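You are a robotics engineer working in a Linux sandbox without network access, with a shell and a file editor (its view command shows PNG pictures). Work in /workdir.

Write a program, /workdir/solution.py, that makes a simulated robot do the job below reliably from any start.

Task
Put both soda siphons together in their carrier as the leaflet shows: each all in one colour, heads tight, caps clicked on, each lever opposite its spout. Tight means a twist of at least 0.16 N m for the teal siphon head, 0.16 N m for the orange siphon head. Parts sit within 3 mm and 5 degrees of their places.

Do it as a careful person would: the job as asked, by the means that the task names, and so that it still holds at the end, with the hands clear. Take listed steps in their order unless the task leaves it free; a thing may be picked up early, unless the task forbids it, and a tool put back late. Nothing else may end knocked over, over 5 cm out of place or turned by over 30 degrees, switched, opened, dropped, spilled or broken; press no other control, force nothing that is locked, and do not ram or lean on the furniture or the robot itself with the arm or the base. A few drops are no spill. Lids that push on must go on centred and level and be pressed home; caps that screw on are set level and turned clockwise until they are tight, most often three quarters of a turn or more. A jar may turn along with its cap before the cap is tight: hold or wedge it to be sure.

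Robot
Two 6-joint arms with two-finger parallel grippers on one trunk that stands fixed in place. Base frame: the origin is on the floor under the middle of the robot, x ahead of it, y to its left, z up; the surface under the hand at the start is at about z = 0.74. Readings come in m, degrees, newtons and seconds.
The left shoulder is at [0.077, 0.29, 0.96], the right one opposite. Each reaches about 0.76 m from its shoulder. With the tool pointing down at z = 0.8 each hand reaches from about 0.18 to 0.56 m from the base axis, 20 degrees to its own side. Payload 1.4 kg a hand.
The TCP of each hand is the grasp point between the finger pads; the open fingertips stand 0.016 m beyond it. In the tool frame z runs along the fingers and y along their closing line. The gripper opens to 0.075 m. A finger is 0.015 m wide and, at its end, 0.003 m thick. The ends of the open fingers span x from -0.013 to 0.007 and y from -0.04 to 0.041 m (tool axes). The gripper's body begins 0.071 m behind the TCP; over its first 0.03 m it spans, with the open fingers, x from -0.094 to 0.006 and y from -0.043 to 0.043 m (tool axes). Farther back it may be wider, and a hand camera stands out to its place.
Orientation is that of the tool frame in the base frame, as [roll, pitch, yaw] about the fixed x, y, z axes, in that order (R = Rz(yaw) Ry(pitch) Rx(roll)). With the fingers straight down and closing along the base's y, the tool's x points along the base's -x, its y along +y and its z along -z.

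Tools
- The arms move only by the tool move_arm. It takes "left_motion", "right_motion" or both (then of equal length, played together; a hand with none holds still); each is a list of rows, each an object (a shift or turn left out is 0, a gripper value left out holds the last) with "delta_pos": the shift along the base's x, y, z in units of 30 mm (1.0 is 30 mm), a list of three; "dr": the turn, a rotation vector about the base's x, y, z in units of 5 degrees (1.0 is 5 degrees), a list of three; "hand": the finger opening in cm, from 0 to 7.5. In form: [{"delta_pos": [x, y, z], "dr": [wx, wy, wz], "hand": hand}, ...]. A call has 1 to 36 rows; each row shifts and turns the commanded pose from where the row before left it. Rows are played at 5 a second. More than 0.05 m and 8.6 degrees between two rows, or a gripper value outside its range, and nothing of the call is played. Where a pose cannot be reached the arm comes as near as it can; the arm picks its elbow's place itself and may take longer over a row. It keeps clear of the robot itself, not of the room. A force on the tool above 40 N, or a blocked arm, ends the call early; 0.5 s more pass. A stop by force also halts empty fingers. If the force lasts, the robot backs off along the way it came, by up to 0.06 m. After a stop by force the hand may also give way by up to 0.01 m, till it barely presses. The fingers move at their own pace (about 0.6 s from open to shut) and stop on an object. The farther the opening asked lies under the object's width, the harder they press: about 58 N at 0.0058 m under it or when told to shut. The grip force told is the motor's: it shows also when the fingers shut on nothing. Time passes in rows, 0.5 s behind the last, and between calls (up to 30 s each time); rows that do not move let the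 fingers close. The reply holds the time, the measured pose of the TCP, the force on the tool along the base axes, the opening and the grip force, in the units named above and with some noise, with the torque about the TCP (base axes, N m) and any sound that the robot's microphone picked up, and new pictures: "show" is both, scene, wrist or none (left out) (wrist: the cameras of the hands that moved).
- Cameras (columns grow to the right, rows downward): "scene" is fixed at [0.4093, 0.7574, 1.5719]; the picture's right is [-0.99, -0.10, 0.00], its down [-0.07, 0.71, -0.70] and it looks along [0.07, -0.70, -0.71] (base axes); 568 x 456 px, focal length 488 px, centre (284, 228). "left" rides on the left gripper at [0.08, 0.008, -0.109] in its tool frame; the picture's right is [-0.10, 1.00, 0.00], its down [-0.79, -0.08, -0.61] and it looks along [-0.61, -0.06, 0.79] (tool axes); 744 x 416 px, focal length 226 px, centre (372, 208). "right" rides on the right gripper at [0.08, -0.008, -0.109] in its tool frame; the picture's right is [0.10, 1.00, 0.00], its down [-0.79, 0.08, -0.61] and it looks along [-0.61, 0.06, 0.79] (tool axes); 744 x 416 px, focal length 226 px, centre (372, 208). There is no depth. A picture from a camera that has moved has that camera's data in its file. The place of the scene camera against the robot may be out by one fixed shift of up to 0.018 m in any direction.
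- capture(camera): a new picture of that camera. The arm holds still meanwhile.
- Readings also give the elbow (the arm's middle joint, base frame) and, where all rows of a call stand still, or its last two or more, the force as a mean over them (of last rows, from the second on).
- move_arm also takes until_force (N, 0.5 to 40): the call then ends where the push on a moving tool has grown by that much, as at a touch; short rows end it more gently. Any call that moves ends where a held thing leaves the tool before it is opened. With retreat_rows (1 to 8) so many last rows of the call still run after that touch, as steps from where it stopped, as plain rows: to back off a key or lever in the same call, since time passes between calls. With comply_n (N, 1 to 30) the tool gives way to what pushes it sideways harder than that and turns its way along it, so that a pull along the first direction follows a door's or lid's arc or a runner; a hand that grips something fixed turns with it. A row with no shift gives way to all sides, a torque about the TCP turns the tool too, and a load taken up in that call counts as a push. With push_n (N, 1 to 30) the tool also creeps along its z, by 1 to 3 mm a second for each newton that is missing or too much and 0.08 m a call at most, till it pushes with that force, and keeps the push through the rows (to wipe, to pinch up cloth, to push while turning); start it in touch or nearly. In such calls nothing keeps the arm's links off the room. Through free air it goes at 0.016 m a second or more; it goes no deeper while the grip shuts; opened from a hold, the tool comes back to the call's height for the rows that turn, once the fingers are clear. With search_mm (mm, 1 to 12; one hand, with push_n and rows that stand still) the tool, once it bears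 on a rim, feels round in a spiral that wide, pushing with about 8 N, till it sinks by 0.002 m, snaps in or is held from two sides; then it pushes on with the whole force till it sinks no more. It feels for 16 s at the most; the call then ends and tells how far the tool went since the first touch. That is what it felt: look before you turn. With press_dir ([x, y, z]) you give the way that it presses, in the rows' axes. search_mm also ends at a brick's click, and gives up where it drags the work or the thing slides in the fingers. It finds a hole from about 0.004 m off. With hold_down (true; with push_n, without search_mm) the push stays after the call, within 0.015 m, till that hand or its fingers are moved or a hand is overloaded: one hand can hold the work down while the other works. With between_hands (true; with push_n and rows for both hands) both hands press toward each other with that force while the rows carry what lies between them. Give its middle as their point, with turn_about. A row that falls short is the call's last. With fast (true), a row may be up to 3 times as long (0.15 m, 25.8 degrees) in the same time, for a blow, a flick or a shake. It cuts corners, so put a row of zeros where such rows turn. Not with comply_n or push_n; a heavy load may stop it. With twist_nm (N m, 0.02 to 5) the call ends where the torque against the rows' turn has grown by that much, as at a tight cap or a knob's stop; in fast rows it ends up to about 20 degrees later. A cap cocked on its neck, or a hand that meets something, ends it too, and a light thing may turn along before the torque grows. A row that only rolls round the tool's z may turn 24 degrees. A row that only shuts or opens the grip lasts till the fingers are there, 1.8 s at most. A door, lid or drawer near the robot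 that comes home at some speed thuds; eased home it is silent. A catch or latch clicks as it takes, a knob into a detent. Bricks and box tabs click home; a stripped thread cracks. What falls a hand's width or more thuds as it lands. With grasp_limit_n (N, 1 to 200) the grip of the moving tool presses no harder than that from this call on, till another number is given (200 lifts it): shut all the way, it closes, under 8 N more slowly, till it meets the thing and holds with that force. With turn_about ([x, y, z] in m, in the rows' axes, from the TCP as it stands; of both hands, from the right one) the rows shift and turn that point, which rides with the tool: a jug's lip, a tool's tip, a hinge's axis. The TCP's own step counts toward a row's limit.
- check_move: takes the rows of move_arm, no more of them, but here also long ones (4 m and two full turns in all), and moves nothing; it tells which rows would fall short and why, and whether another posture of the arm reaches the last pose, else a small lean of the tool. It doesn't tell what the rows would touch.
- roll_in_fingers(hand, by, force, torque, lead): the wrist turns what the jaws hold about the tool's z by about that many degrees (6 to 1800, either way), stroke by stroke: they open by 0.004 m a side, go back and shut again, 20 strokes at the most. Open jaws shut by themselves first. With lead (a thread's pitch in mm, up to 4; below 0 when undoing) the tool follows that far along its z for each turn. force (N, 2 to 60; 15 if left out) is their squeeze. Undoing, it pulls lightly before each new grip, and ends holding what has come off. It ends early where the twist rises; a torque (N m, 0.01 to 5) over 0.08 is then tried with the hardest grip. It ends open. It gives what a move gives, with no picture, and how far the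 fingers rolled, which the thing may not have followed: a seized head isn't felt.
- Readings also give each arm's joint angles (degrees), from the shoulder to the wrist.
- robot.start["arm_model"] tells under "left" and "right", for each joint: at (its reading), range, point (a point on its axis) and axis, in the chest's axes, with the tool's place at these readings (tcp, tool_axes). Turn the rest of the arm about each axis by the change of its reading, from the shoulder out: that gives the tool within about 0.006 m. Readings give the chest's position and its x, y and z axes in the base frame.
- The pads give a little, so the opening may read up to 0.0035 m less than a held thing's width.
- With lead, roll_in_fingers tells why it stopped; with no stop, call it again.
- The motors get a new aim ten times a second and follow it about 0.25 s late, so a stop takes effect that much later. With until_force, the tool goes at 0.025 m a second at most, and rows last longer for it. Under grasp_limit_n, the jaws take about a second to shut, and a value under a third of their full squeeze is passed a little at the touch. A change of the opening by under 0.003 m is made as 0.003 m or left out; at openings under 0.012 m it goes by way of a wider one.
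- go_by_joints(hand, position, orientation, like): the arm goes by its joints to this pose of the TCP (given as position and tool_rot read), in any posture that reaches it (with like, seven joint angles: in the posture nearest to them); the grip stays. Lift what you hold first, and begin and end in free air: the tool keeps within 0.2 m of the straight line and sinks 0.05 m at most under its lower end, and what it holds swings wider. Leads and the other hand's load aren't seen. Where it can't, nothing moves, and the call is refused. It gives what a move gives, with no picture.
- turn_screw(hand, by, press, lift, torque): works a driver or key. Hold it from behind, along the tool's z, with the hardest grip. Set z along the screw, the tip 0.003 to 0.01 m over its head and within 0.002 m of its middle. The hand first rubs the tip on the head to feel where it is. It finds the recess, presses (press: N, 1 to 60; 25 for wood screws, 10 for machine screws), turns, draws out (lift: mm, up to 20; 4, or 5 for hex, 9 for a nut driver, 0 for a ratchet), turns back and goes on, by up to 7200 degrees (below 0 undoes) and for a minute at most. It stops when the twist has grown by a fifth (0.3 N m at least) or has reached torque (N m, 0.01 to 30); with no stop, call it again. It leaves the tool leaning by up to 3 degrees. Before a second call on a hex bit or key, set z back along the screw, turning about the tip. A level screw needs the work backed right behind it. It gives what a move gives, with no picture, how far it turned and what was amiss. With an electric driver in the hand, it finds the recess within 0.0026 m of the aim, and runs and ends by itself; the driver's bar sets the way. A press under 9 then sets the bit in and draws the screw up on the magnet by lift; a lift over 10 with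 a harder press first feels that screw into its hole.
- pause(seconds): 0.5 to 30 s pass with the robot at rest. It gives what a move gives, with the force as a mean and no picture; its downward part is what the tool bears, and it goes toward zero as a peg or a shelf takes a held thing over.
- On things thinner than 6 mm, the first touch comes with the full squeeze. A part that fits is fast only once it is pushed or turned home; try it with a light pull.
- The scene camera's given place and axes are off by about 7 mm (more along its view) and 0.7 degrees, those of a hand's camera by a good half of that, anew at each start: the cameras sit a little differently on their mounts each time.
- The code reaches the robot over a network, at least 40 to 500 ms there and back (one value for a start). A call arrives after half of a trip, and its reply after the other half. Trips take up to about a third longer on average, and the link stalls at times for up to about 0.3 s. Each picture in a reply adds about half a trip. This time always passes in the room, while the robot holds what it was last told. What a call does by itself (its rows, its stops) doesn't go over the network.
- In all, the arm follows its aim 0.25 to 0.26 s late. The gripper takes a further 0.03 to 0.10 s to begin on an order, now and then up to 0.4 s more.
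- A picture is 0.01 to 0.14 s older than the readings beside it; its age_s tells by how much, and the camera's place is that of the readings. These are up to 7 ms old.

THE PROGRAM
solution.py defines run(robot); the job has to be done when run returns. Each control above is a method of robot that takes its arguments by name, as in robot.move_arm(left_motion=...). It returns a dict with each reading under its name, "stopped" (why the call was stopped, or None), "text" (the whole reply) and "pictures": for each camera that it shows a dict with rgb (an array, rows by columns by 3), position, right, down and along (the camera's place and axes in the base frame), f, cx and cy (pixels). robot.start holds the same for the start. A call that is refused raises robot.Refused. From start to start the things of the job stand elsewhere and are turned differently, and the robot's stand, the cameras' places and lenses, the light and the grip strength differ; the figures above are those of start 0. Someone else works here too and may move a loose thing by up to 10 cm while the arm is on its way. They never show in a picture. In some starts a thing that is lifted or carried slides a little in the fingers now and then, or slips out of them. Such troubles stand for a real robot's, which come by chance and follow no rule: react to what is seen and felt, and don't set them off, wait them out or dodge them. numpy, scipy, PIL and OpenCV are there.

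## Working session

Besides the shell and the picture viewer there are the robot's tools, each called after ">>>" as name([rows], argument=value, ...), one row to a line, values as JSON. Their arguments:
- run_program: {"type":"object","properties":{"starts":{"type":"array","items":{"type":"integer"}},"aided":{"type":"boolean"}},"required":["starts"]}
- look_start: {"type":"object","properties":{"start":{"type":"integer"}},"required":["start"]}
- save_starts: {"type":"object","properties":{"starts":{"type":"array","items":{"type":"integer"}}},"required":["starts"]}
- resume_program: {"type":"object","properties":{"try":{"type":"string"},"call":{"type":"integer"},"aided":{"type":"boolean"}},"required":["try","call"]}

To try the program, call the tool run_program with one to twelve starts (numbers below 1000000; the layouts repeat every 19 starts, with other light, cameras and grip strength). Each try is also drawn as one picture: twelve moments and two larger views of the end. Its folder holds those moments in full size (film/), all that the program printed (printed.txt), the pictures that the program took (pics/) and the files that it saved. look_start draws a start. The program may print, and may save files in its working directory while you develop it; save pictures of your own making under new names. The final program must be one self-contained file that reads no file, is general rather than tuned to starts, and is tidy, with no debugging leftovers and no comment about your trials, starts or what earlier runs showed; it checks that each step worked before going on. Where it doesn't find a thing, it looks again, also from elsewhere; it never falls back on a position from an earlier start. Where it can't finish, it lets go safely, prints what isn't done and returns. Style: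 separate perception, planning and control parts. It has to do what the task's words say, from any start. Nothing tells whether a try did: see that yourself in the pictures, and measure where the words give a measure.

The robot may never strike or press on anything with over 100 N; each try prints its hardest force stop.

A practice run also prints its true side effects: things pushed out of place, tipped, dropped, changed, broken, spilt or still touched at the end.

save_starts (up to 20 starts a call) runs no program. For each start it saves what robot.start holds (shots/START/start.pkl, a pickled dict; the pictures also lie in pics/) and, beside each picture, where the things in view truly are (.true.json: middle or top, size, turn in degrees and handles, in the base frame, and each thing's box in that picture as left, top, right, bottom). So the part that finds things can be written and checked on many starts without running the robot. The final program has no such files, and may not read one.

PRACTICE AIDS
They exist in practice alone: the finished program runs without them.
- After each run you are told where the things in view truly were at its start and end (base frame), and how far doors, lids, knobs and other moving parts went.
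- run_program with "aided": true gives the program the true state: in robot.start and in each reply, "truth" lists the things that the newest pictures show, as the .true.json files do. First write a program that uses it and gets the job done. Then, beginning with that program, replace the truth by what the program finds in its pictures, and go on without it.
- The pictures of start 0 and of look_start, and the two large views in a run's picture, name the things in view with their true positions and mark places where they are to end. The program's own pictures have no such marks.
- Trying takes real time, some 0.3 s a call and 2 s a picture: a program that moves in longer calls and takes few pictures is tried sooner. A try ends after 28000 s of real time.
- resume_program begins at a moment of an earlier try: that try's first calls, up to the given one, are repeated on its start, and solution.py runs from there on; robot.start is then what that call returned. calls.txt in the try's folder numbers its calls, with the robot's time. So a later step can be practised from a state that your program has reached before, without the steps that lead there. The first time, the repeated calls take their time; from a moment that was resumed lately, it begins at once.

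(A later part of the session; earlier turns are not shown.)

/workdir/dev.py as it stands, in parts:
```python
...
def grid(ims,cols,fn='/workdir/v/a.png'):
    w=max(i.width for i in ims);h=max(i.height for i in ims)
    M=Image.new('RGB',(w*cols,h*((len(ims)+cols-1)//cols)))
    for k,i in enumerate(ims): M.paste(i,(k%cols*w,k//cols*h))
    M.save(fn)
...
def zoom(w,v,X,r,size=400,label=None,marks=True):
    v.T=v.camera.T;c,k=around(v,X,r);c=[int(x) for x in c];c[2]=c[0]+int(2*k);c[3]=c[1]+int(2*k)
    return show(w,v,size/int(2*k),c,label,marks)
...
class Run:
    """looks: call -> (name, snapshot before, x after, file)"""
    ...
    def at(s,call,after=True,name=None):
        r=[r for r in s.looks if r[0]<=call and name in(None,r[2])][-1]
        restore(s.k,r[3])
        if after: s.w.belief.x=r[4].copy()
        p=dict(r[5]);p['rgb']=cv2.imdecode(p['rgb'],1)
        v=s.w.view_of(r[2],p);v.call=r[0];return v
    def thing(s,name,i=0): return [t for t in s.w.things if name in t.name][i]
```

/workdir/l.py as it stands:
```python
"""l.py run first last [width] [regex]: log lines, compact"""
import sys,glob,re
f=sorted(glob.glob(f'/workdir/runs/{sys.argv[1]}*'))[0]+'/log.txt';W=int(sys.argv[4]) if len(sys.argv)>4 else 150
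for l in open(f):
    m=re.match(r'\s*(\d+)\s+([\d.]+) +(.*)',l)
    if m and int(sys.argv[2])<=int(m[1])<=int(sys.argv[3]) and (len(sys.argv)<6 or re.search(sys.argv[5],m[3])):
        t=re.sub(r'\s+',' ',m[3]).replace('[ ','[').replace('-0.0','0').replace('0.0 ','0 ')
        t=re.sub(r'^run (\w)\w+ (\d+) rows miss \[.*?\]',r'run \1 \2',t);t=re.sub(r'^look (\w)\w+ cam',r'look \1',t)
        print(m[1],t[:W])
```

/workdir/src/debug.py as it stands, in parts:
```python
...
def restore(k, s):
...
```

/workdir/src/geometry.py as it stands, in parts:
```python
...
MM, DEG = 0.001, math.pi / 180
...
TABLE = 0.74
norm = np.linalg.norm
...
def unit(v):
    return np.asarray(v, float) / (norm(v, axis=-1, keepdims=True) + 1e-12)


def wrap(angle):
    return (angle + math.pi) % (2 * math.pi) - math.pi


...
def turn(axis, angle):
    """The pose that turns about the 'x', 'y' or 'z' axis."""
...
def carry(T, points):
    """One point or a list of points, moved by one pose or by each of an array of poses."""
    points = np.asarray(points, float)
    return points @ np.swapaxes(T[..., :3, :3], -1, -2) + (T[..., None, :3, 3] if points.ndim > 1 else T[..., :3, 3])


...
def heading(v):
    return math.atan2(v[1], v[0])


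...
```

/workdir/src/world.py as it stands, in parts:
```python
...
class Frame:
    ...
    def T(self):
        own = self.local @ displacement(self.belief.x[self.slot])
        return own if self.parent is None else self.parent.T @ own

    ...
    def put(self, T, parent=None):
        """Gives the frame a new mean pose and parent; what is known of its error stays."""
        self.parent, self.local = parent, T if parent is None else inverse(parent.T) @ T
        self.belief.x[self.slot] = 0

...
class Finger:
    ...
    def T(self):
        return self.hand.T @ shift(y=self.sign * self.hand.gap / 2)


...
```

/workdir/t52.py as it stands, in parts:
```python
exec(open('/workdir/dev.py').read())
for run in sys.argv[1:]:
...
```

View /workdir/v/a.png

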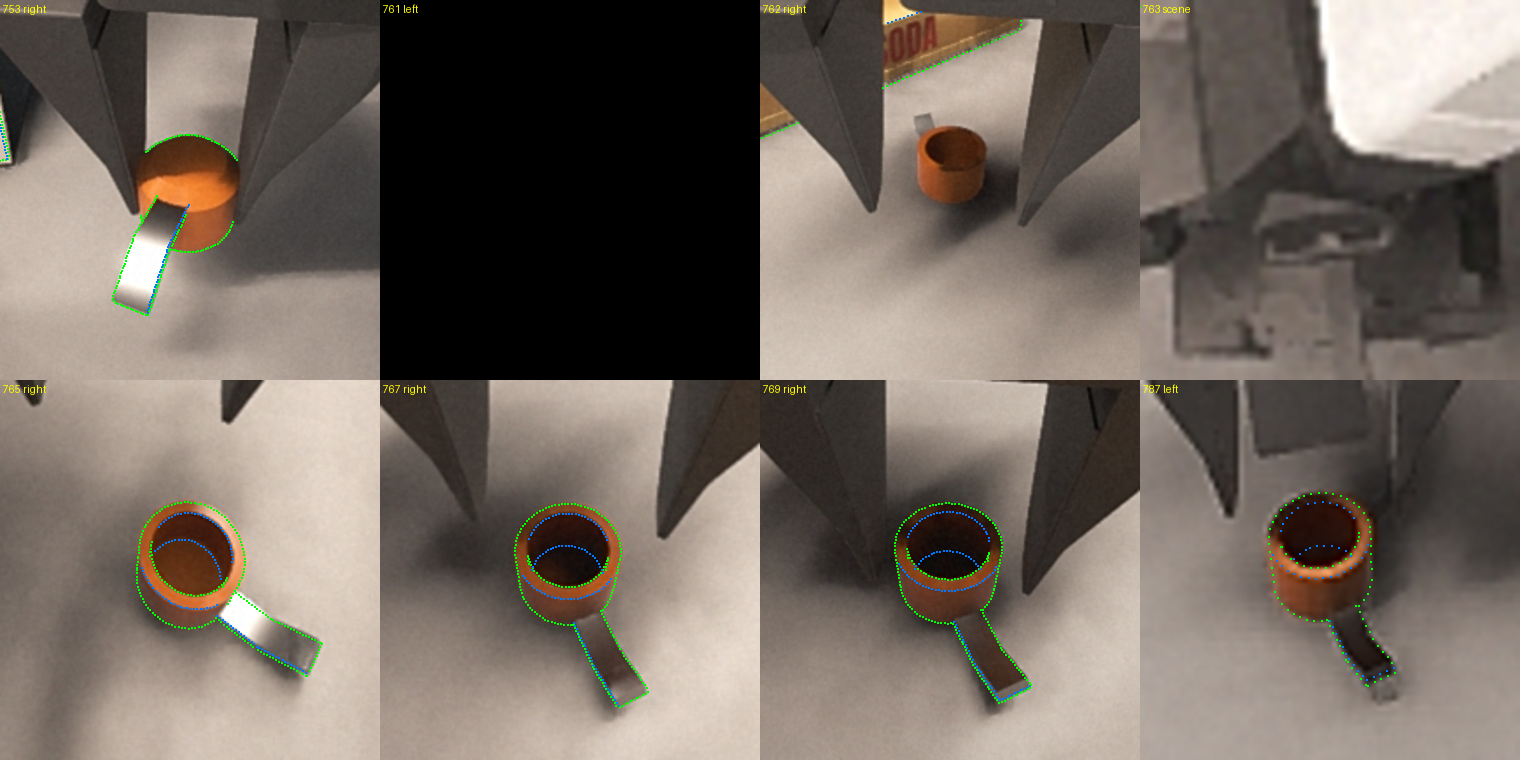

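```bash
cd /workdir && for r in 52 56 46 51 54 38 39 44 45; do echo == $r; grep -E "STEP (align|fit .* cap|face)|RESPUN|SPINN" runs/029_start$r/log.txt | sed -E "s/\('bottle'[^)]*\), //; s/, 0\.[0-9]+\)/)/g; s/[()',]//g; s/ +/ /g; s/RESPUN //; s/^ ?([0-9]+) [0-9.]+/\1/" | awk '{printf "%s; ", $0} END {print ""}' | sed 's/[0-9]* STEP/\n  /g' ; done 2>&1 | cut -c1-330
```

```text
== 52

   face_front teal head; 403 teal head 9.4 now -175.7 True [head -177.0 cap -171.0]; 429 teal head -3.4 now -93.7 True [head -92.0 cap -171.0]; 445 teal head 2.1 now -88.3 True [head -89.0 cap -171.0]; 
   face_front orange head; 586 orange head 3.3 now -102.6 True [head -102.0 cap -36.0]; 602 orange head -6.4 now -97.2 True [head -97.0 cap -36.0]; 617 orange head -9.8 now -100.9 True [head -100.0 cap -36.0]; 631 orange head 0.7 now -90.3 True [head -90.0 cap -36.0]; 
   fit teal cap; 713 teal cap -14.6 now -171.1 True [head -89.0 cap -171.0]; 730 teal head 0.2 now -88.2 True [head -89.0 cap -88.0]; 
   align_lever teal cap; 762 teal cap 0.3 now -88.3 True [head -89.0 cap -88.0]; 762 teal head -1.6 now -89.8 True [head -89.0 cap -88.0]; 
   fit orange cap; 765 orange cap -5.3 now -41.3 True [head -90.0 cap -36.0]; 
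   fit orange cap; 780 orange cap -8.6 now -22.1 False [head -90.0 cap -35.0]; 782 orange cap -12.2 now -34.1 True [head -90.0 cap -35.0]; 
   fit orange cap; 795 orange cap -4.4 now -35.2 True [head -90.0 cap -31.0]; 813 orange head 3.3 now -87.3 True [head -90.0 cap -90.0]; 
   fit teal cap; 843 teal cap -5.1 now -95.1 True [head -89.0 cap -88.0]; 
   align_lever teal cap; 848 teal cap 3.4 now -91.7 True [head -89.0 cap -88.0]; 848 teal head 0.9 now -89.0 True [head -89.0 cap -88.0]; 
   align_lever orange cap; 851 orange cap 0.6 now -87.2 False [head -90.0 cap -87.0]; 853 orange cap -1.4 now -88.6 True [head -90.0 cap -87.0]; 853 orange head -5.7 now -92.8 True [head -90.0 cap -87.0]; 
== 56

   face_front teal head; 401 teal head 0.0 now 137.9 False [head 145.0]; 403 teal head 0.0 now 137.9 False [head 145.0]; 404 teal head 0.0 now 137.9 False [head 145.0]; 433 teal head 7.4 now -81.3 True [head -82.0]; 448 teal head -4.0 now -92.6 True [head -89.0 cap 31.0]; 462 teal head 2.2 now -87.3 True [head -86.0 cap 31.0]; 
   face_front orange head; 586 orange head 21.6 now 29.6 True [head 31.0 cap -179.0]; 605 orange head 3.8 now -85.4 True [head -86.0 cap -179.0]; 618 orange head -0.2 now -89.2 True [head -90.0 cap -179.0]; 
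   fit teal cap; 696 teal cap -0.2 now 31.7 True [head -86.0 cap 31.0]; 723 teal cap -0.6 now -59.5 True [head -86.0 cap -60.0]; 737 teal head 1.4 now -86.0 True [head -86.0 cap -89.0]; 
   align_lever teal cap; 765 teal cap 2.1 now -84.1 True [head -86.0 cap -87.0]; 765 teal head 1.0 now -85.0 True [head -86.0 cap -87.0]; 
   fit orange cap; 768 orange cap 2.2 now -176.9 True [head -90.0 cap -179.0]; 783 orange head -0.9 now -90.1 True [head -90.0 cap -92.0]; 
   align_lever orange cap; 805 orange cap -2.2 now -92.4 True [head -90.0 cap -93.0]; 805 orange head 0.1 now -90.1 True [head -90.0 cap -93.0]; 
== 46

   face_front teal head; 387 teal head 29.7 now -122.1 True [head -123.0 cap -112.0]; 422 teal head -0.8 now -90.5 True [head -91.0 cap -112.0]; 
   face_front orange head; 603 orange head 8.3 now 48.6 False [head 56.0 cap 66.0]; 605 orange head 6.8 now 55.4 False [head 56.0 cap 66.0]; 607 orange head 3.8 now 59.2 False [head 56.0 cap 66.0]; 635 orange head -6.0 now -96.6 True [head -97.0 cap 66.0]; 651 orange head 0.1 now -90.8 True [head -92.0 cap 66.0]; 
   fit teal cap; 730 teal cap 0.5 now -112.2 False [head -91.0 cap -112.0]; 732 teal cap -0.8 now -113.0 True [head -91.0 cap -112.0]; 754 teal cap 0.1 now -119.5 True [head -91.0 cap -120.0]; 772 teal head -1.3 now -92.0 True [head -91.0 cap -90.0]; 
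   align_lever teal cap; 796 teal cap 2.8 now -89.5 True [head -92.0 cap -92.0]; 796 teal head 0.2 now -91.8 True [head -92.0 cap -92.0]; 
   fit orange cap; 799 orange cap -15.6 now 65.2 True [head -92.0 cap 66.0]; 827 orange cap 0.5 now -179.2 True [head -92.0 cap -180.0]; 843 orange head -0.3 now -91.1 True [head -92.0 cap -91.0]; 
   align_lever orange cap; 865 orange cap 1.8 now -90.0 True [head -91.0 cap -91.0]; 865 orange head 0.7 now -90.4 True [head -91.0 cap -91.0]; 
== 51

   face_front teal head; 386 teal head 1.7 now -135.7 True [head -133.0 cap -82.0]; 420 teal head 2.8 now -87.0 True [head -88.0 cap -82.0]; 433 teal head -1.0 now -90.9 True [head -92.0 cap -82.0]; 
   face_front orange head; 633 orange head 27.9 now -10.2 True [head -8.0 cap 87.0]; 646 orange head 1.4 now -88.8 True [head -89.0 cap 87.0]; 
   fit teal cap; 730 teal cap -0.9 now -82.4 False [head -92.0 cap -82.0]; 732 teal cap 0.1 now -82.3 True [head -92.0 cap -82.0]; 
   fit teal cap; 755 teal head -3.9 now -94.8 True [head -92.0 cap -93.0]; 
   align_lever teal cap; 779 teal cap -2.9 now -97.7 True [head -92.0 cap -97.0]; 779 teal head 3.7 now -91.0 True [head -92.0 cap -97.0]; 
   fit orange cap; 782 orange cap -12.4 now 87.4 True [head -89.0 cap 87.0]; 803 orange cap 0.8 now -119.8 True [head -89.0 cap -120.0]; 817 orange head -1.3 now -90.0 True [head -89.0 cap -89.0]; 
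   align_lever orange cap; 838 orange cap -0.1 now -90.6 False [head -89.0 cap -90.0]; 840 orange cap 0.5 now -90.1 True [head -89.0 cap -90.0]; 840 orange head -1.0 now -91.0 True [head -89.0 cap -90.0]; 
== 54

   face_front teal head; 451 teal head 25.0 now 175.7 True [head 178.0]; 478 teal head -0.5 now -90.3 True [head -89.0]; 
   face_front orange head; 613 orange head 7.1 now 17.3 True [head 16.0 cap 19.0]; 634 orange head -2.7 now -92.9 True [head -91.0 cap 19.0]; 
   fit teal cap; 737 teal cap -13.5 now 103.8 True [head -89.0 cap 104.0]; 759 teal cap 1.0 now -118.7 True [head -89.0 cap -120.0]; 773 teal head 0.9 now -89.3 True [head -89.0 cap -90.0]; 
   align_lever teal cap; 800 teal cap -6.9 now -96.7 False [head -89.0 cap -90.0]; 802 teal cap 1.7 now -95.0 True [head -89.0 cap -90.0]; 802 teal head 0.0 now -89.3 True [head -89.0 cap -90.0]; 
   align_lever teal cap; 817 teal cap 4.8 now -84.4 True [head -84.0 cap -84.0]; 817 teal head -0.1 now -89.3 True [head -84.0 cap -84.0]; 
   align_lever teal cap; 833 teal cap -0.4 now -89.3 True [head -88.0 cap -88.0]; 833 teal head 6.0 now -83.2 True [head -88.0 cap -88.0]; 
   fit orange cap; 836 orange cap 0.5 now 20.2 True [head -92.0 cap 19.0]; 
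   fit orange cap; 
   fit orange cap; 865 orange cap -0.1 now -3.7 True [head -92.0 cap -3.0]; 880 orange head 0.8 now -91.6 True [head -92.0 cap -91.0]; 
   align_lever orange cap; 917 orange cap -0.4 now -91.7 True [head -92.0 cap -91.0]; 917 orange head 0.2 now -91.6 True [head -92.0 cap -91.0]; 
== 38

   face_front teal head; 533 teal head 68.7 now -46.5 True [head -48.0]; 547 teal head -1.0 now -90.3 True [head -91.0]; 
   face_front orange head; 721 orange head 8.0 now 2.7 True [head 1.0 cap 94.0]; 739 orange head -4.8 now -94.9 True [head -92.0 cap 94.0]; 752 orange head 2.0 now -88.0 True [head -87.0 cap 94.0]; 
   fit teal cap; 855 teal cap 2.6 now 178.3 True [head -91.0 cap 176.0]; 877 teal cap -1.1 now 177.9 False [head -91.0 cap 179.0]; 879 teal cap 1.0 now 178.9 False [head -91.0 cap 179.0]; 881 teal cap 0.2 now 179.1 False [head -91.0 cap 179.0]; 897 teal head -1.6 now -91.8 True [head -91.0 cap -90.0]; 
   align_lever teal cap; 922 teal cap 0.0 now -91.1 True [head -91.0 cap -91.0]; 922 teal head 0.7 now -91.2 True [head -91.0 cap -91.0]; 
   fit orange cap; 925 orange cap -12.4 now 96.1 True [head -86.0 cap 94.0]; 946 orange cap 0.3 now -90.1 True [head -86.0 cap -90.0]; 969 orange head 0.1 now -88.0 True [head -86.0 cap -88.0]; 
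   align_lever orange cap; 998 orange cap 0.9 now -87.0 True [head -86.0 cap -88.0]; 998 orange head 1.0 now -87.0 True [head -86.0 cap -88.0]; 
== 39

   face_front teal head; 371 teal head 0.6 now -21.5 True [head -24.0 cap -131.0]; 383 teal head -2.2 now -92.6 True [head -93.0 cap -131.0]; 
   face_front orange head; 532 orange head 2.1 now -24.3 True [head -23.0 cap 161.0]; 545 orange head 3.6 now -86.4 True [head -89.0 cap 161.0]; 558 orange head -2.8 now -93.3 True [head -93.0 cap 161.0]; 
   fit teal cap; 651 teal cap 0.1 now -133.0 True [head -93.0 cap -131.0]; 664 SPINNING; 
   fit teal cap; 675 teal cap -1.7 now -128.7 True [head -93.0 cap -127.0]; 695 teal head -0.3 now -92.9 True [head -93.0 cap -93.0]; 
   align_lever teal cap; 725 teal cap -2.6 now -95.8 True [head -93.0 cap -94.0]; 725 teal head -0.3 now -93.2 True [head -93.0 cap -94.0]; 
   fit orange cap; 728 orange cap 0.7 now 161.9 True [head -93.0 cap 161.0]; 755 orange head -0.8 now -94.1 True [head -93.0 cap -95.0]; 
   align_lever orange cap; 797 orange cap -3.9 now -98.0 True [head -93.0 cap -95.0]; 797 orange head 1.5 now -92.6 True [head -93.0 cap -95.0]; 
   align_lever orange cap; 817 orange cap 0.4 now -92.4 True [head -89.0 cap -92.0]; 817 orange head 1.2 now -91.4 True [head -89.0 cap -92.0]; 
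== 44

   face_front teal head; 382 teal head 3.9 now -64.4 True [head -63.0 cap -82.0]; 396 teal head 0.4 now -88.9 True [head -88.0 cap -82.0]; 
   face_front orange head; 569 orange head -10.2 now -138.5 True [head -135.0 cap 172.0]; 604 orange head 2.5 now -86.8 True [head -86.0 cap 172.0]; 617 orange head 0.8 now -89.1 True [head -89.0 cap 172.0]; 
   fit teal cap; 789 teal cap 0.1 now -81.9 True [head -88.0 cap -82.0]; 
   fit teal cap; 798 teal cap -1.5 now -72.9 False [head -88.0 cap -71.0]; 800 teal cap -0.2 now -72.9 False [head -88.0 cap -71.0]; 802 teal cap 0.3 now -72.5 True [head -88.0 cap -71.0]; 827 teal head -1.9 now -91.2 True [head -88.0 cap -87.0]; 
   align_lever teal cap; 910 teal cap 2.3 now -89.1 True [head -88.0 cap -89.0]; 910 teal head 1.2 now -90.0 True [head -88.0 cap -89.0]; 
   fit orange cap; 913 orange cap -20.3 now 169.8 True [head -89.0 cap 172.0]; 
   fit orange cap; 930 orange cap 2.5 now 174.6 True [head -89.0 cap 173.0]; 
   fit orange cap; 950 orange cap 4.6 now -160.2 False [head -89.0 cap 179.0]; 952 orange cap -5.3 now -171.1 False [head -89.0 cap 179.0]; 954 orange cap -6.1 now 172.3 False [head -89.0 cap 179.0]; 982 orange head -0.9 now -89.7 True [head -89.0 cap -84.0]; 
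   fit orange cap; 1022 orange head 0.4 now -89.3 True [head -88.0 cap -85.0]; 
   fit orange cap; 1054 orange head -0.0 now -89.3 True [head -88.0 cap -84.0]; 
   align_lever orange cap; 1072 orange cap 3.7 now -85.1 True [head -88.0 cap -83.0]; 1072 orange head -0.2 now -89.6 True [head -88.0 cap -83.0]; 
   align_lever orange cap; 1092 orange cap 3.5 now -85.9 False [head -92.0 cap -88.0]; 1094 orange cap -2.4 now -88.2 True [head -92.0 cap -88.0]; 1094 orange head -2.2 now -91.7 True [head -92.0 cap -88.0]; 
== 45

   face_front teal head; 409 teal head 23.8 now 36.0 True [head 33.0 cap -109.0]; 431 teal head -6.2 now -95.9 True [head -93.0 cap -109.0]; 446 teal head -1.0 now -92.0 True [head -88.0 cap -109.0]; 
   face_front orange head; 575 orange head 28.9 now -50.6 True [head -52.0 cap 30.0]; 590 orange head -1.2 now -91.2 True [head -91.0]; 
   fit teal cap; 683 teal cap 12.2 now -110.0 False [head -88.0 cap -109.0]; 685 teal cap 1.8 now -107.9 True [head -88.0 cap -109.0]; 703 teal head 5.0 now -87.3 True [head -88.0 cap -91.0]; 
   align_lever teal cap; 729 teal cap 1.4 now -85.7 True [head -88.0 cap -87.0]; 729 teal head -4.5 now -91.6 True [head -88.0 cap -87.0]; 
   fit orange cap; 732 orange cap 1.0 now 31.4 True [head -91.0 cap 30.0]; 757 orange cap -1.1 now 27.9 True [head -91.0 cap 29.0]; 770 orange head -0.2 now -91.2 True [head -91.0 cap -90.0]; 
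   align_lever orange cap; 798 orange cap 5.4 now -85.3 True [head -91.0 cap -85.0]; 798 orange head -0.3 now -91.4 True [head -91.0 cap -85.0]; 
   align_lever orange cap; 814 orange cap -1.3 now -92.3 True [head -97.0 cap -90.0]; 814 orange head -1.0 now -92.5 True [head -97.0 cap -90.0]; 
```

```bash
cd /workdir && cat > t53.py <<'EOF'
"""zooms with the true spin: run:call:thing ..."""
exec(open('/workdir/dev.py').read())
ims=[];runs={}
for a in sys.argv[1:]:
    run,call,name=a.split(':');
    if run not in runs: runs={run:Run('029_start'+run)}
    r=runs[run];v=r.at(int(call));tr=r.calls[v.call][4].get('truth') or []
    for t in (*r.w.heads,*r.w.caps):
        y=[x['yaw'] for x in tr if x['name'].startswith(t.colour) and x['name'].endswith(t.kind)]
        if y and t.T[2,2]>0.9: t.put(t.T@turn('z',wrap((y[0]-90)*DEG-heading(t.T[:2,0]))),t.parent)
    t=r.thing(name.replace('_',' '));d=v.camera.T[:3,3]-t.middle
    ims.append(zoom(r.w,v,carry(t.T,t.shape.middle*[0,0,1]),0.058,380,f'{a} {v.name} d{norm(d)/MM:.0f} el{math.degrees(math.asin(unit(d)[2])):.0f}'))
grid(ims,4)
EOF
python3 t53.py 54:800:teal_head 54:802:teal_head 54:833:teal_head 45:729:teal_head 45:814:orange_head 52:843:teal_head 52:853:orange_head 51:754:teal_head 51:755:teal_head 51:779:teal_head 44:826:teal_head 44:827:teal_head; python3 l.py 029_start45 765 800 170 | grep -v "look "
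```

```text
766 run r 32 [-1.3 0.5 4.9 0.2 -0.7 0.1]
767 watch left
767 watching False from [-354.9 534.11 150.31]
767 line_up right q [20. 39. 47. 64. -9. -17.]
768 run r 4 [-2.2 1.9 -1.8 0.2 0 0.3]
770 OFFSET [2.3 -1.6 19.2 -0.4 1.2 0.3] +- [0.5 0.2 0.3 0.3 0.6 0.1]
770 RESPUN orange head -0.2 now -91.2 True [('bottle', 113.0, 0.752), ('head', -91.0, 0.897), ('cap', -90.0, 0.963)]
777 trim 7 calls [2.3 -1.7 2.4 -0.3 1.2 -0.5] -> [1.1 0.4 2.9 -0.2 1.1 -0.2] True
778 run r 2 [0.1 0.4 4.7 0.1 -0.8 0.2]
778 enter 
782 trim 4 calls [0.2 -0.2 7.1 0.1 0.8 0.2] -> [0.2 0 -1.1 -0.3 0.2 0.5] True
784 OFFSET [-0.2 0.2 12.1 0.1 0.6 0.5] +- [0.5 0.2 0.3 0.3 0.6 0.1]
787 entered [-0.3 0.1 5.0 0.4 0 0.5]
787 push_home 
788 fingers (0, 50) 33.2
789 TEXT ['heard: snap']
791 home [-1.7 -0.2 -0.4 0.2 0.8 0.4]
792 fingers (0.0492,) 49.1
793 run r 5 [-0.2 0.1 5.1 0.2 -0.8 0.0]
793 confirm 
793 shows_in orange cap in orange head
795 shows True
795 confirmed True [0 0 0.1 0.1 0 0.4] [([0.563, -0.14, 0.957], 0, -85.0, 0.943)]
795 STEP align_lever orange cap
796 watch right
797 run r 13 [-0.2 0 -7.4 -0.3 0.9 -0.2]
797 watching True from [-118.44 -85.55 116.17]
798 RESPUN orange cap 5.4 now -85.3 True [('bottle', 113.0, 0.752), ('head', -91.0, 0.897), ('cap', -85.0, 0.943)]
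798 RESPUN orange head -0.3 now -91.4 True [('bottle', 113.0, 0.752), ('head', -91.0, 0.897), ('cap', -85.0, 0.943)]
799 run r 10 [-0.6 -0.8 -3.6 0 0.1 -0.2]
800 trim 0 calls [-0.6 1.2 4.2 -0.2 -0.1 0] -> [-0.6 1.2 4.2 -0.2 -0.1 0] True
```

View /workdir/v/a.png

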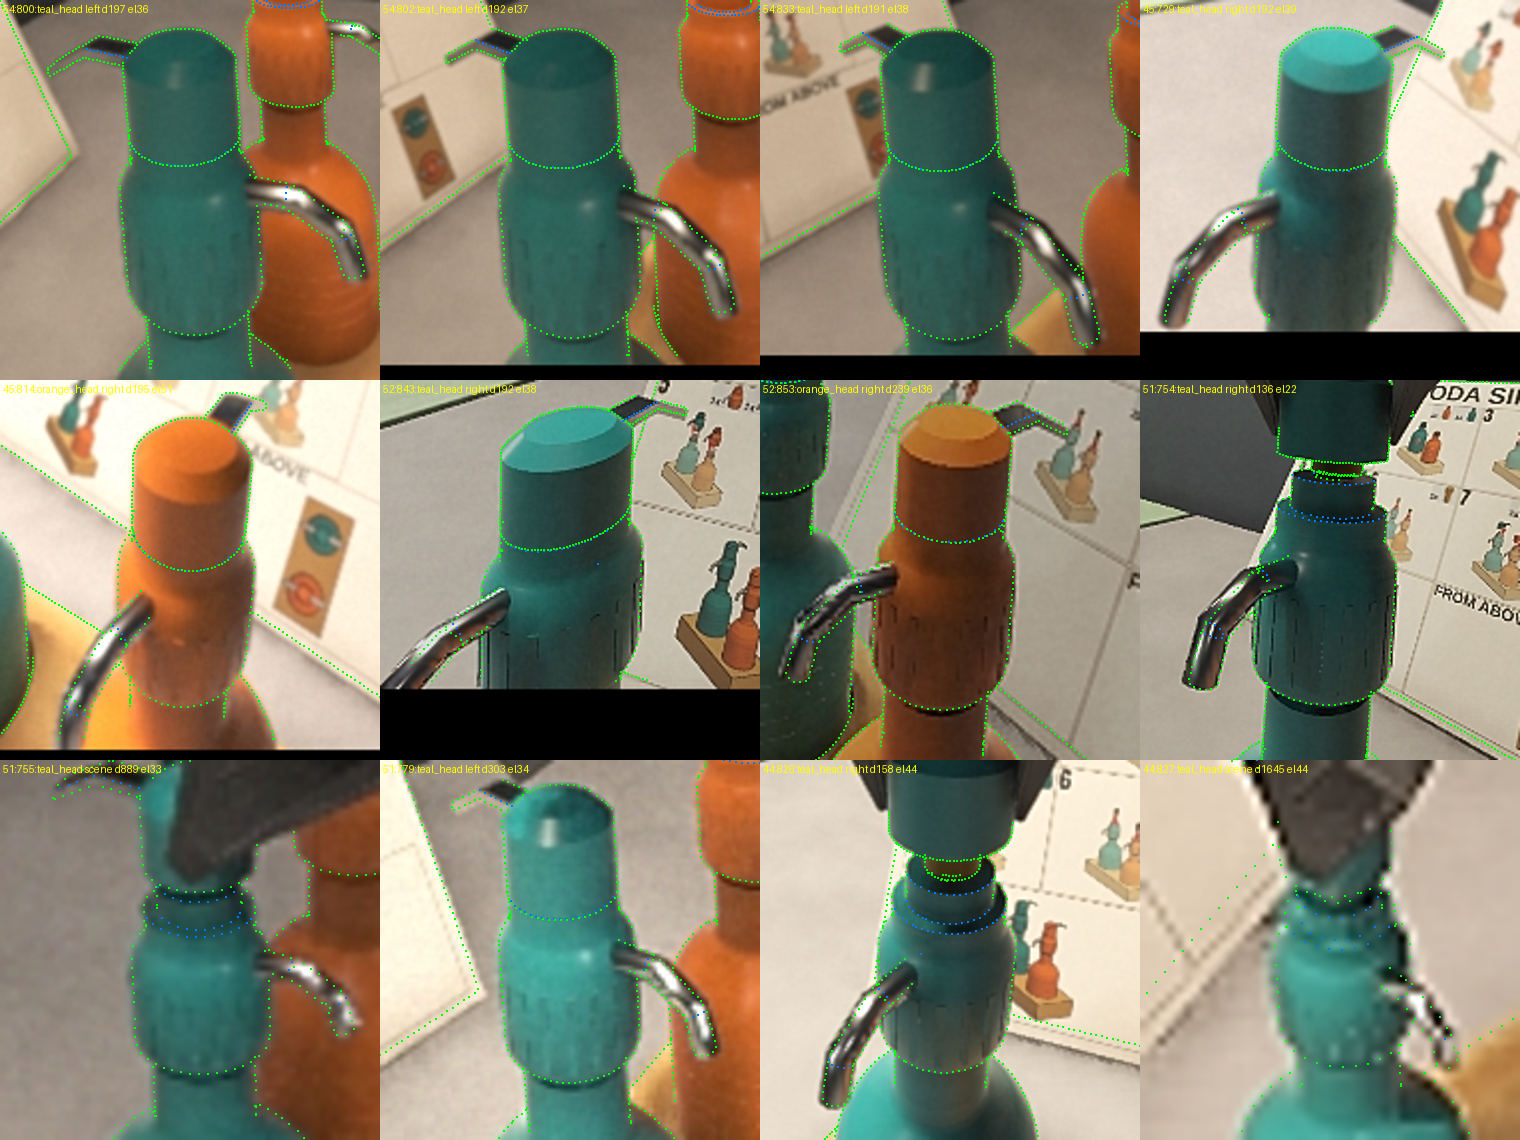

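```bash
cd /workdir && cat > t54.py <<'EOF'
"""cap's true spin against the believed one, from take to confirmed"""
exec(open('/workdir/dev.py').read())
for run in sys.argv[1:]:
    r=Run('029_start'+run);out={}
    for lk in r.looks:
        restore(r.k,lk[3]);r.w.belief.x=lk[4].copy()
        if lk[2]=='scene': continue
        for t in r.w.caps:
            y=[x for x in r.calls[lk[0]][4].get('truth') or [] if x['name'].startswith(t.colour) and x['name'].endswith('cap')]
            if y and t.parent is not None and t.T[2,2]>0.9:
                held=isinstance(t.parent,Hand)
                s=f'{wrap((y[0]["yaw"]-90)*DEG-heading(t.T[:2,0]))/DEG:.0f}'.replace('-0','0')
                L=out.setdefault(t.colour,[])
                if held or not L or 'on' not in L[-1]: L.append(f'{lk[0]}{"" if held else "on"}@{(t.T[2,3]-TABLE)/MM:.0f}:{s}')
    for c,L in out.items(): print(run,c,' '.join(L[-11:]))
EOF
timeout 570 python3 t54.py 52 56 46 51 54 38 39 44 45
```

```text
52 teal 725@39:1 727@243:1 729@219:0 741@218:0 746@217:1 755@204:1 758on@204:1
52 orange 808@39:1 810@243:1 812@221:1 822@216:1 827@216:1 834@204:1 837on@204:1
56 teal 711@40:0 714@44:0 716@6:0 732@40:-1 734@247:-1 736@228:-1 743@218:-1 747@217:-1 758@204:-1 761on@204:-1
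56 orange 778@42:-3 780@248:-3 782@227:-3 788@218:-3 798@204:-3 801on@204:-3
46 teal 742@38:1 744@46:0 746@7:0 767@37:0 769@247:0 771@223:0 776@217:0 780@216:0 789@204:0 792on@204:0
46 orange 816@36:-1 818@44:0 820@5:0 838@37:1 840@252:0 842@223:1 849@217:1 858@204:1 861on@204:1
51 teal 743@37:-3 746@244:-2 750@249:-2 751@249:-2 752@249:-2 754@220:-2 765@216:-2 772@204:-2 775on@203:-2
51 orange 791@40:0 794@45:0 796@6:0 812@38:0 814@249:0 816@225:0 822@217:0 831@203:0 834on@204:0
54 teal 747@38:0 749@39:1 751@7:0 768@40:0 770@248:0 772@223:0 781@217:0 784@217:0 793@204:0 796on@204:0
54 orange 846@40:0 851@50:-1 853@18:0 875@38:1 877@253:0 879@219:1 897@216:0 901@217:0 910@204:0 913on@204:0
38 teal 865@40:-1 868@38:0 870@5:0 892@39:-1 894@241:0 896@223:0 906@217:0 909@217:0 915@204:0 918on@204:0
38 orange 934@38:0 937@42:0 939@5:0 964@38:-1 966@245:0 968@222:0 980@217:-1 991@204:0 994on@204:0
39 teal 664@41:0 690@39:0 692@255:-1 694@232:0 703@218:-1 706@218:-1 718@204:-1 721on@204:-1
39 orange 750@45:-2 752@254:-1 754@225:-1 771@219:-1 778@217:-2 790@204:-1 793on@204:-1
44 teal 821@38:2 824@247:2 826@226:2 841@217:2 847@215:1 863@217:2 879@220:2 895@216:3 903@203:2 906on@203:2
44 orange 994@218:5 1006@217:5 1019@248:5 1021@227:5 1026@218:5 1038@217:5 1051@250:5 1053@225:5 1058@217:5 1065@204:6 1068on@204:6
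45 teal 697@39:0 700@247:1 702@224:1 711@216:0 714@217:0 722@204:0 725on@205:0
45 orange 745@41:0 748@42:0 750@4:0 765@42:1 767@253:1 769@223:1 783@216:6 791@204:6 794on@204:6
```

```bash
cd /workdir && ls && wc -l src/*.py && cat build.py && cat sub.py
```

```text
__pycache__
a.txt
b.txt
build.py
dev.json
dev.py
e1.py
e10.py
e11.py
e12.py
e2.py
e3.py
e4.py
e5.py
e6.py
e7.py
e8.py
e9.py
ed1.py
ed10.py
ed11.py
ed12.py
ed13.py
ed2.py
ed3.py
ed4.py
ed5.py
ed6.py
ed7.py
ed8.py
ed9.py
fitshape.py
g.py
l.py
log.pkl
log.txt
mont.py
old
pics
ps.log
pulses.pkl
refit.py
reg.py
runs
shots
solution.py
src
start0
sub.py
t1.py
t10.py
t11.py
t12.py
t13.py
t14.py
t15.py
t16.py
t17.py
t18.py
t19.py
t2.py
t20.py
t21.py
t22.py
t23.py
t24.py
t25.py
t26.py
t27.py
t28.py
t29.py
t3.py
t30.py
t31.py
t32.py
t33.py
t34.py
t35.py
t36.py
t37.py
t38.py
t39.py
t4.py
t40.py
t41.py
t42.py
t43.py
t44.py
t45.py
t46.py
t47.py
t48.py
t49.py
t5.py
t50.py
t51.py
t52.py
t53.py
t54.py
t6.py
t7.py
t8.py
t9.py
v
v.py
views0.pkl
   204 src/control.py
   182 src/debug.py
   191 src/find.py
   185 src/geometry.py
   687 src/job.py
    69 src/parts.py
   437 src/plan.py
   139 src/shapes.py
   182 src/view.py
   447 src/world.py
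  2723 total
import sys,json
N='geometry shapes parts view world find plan control job'.split()
final=sys.argv[1:]==['final']
if not final:
    N.append('debug');json.dump({a.split('=')[0]:a.split('=')[1] for a in sys.argv[1:]},open('/workdir/dev.json','w'))
open('/workdir/solution.py','w').write('\n\n'.join(open(f'/workdir/src/{n}.py').read() for n in N))
import os
os.chdir('/workdir')
def sub(fn,a,b,cnt=1):
    fn=fn if '/' in fn else f'src/{fn}.py'
    s=open(fn).read()
    assert a in s,(fn,a)
    open(fn,'w').write(s.replace(a,b,cnt))
def span_sub(fn,a,b,new):
    """replace from the start of a up to (not including) b"""
    fn=fn if '/' in fn else f'src/{fn}.py'
    s=open(fn).read();i=s.index(a);j=len(s) if b is None else s.index(b,i+1)
    open(fn,'w').write(s[:i]+new+s[j:])
```

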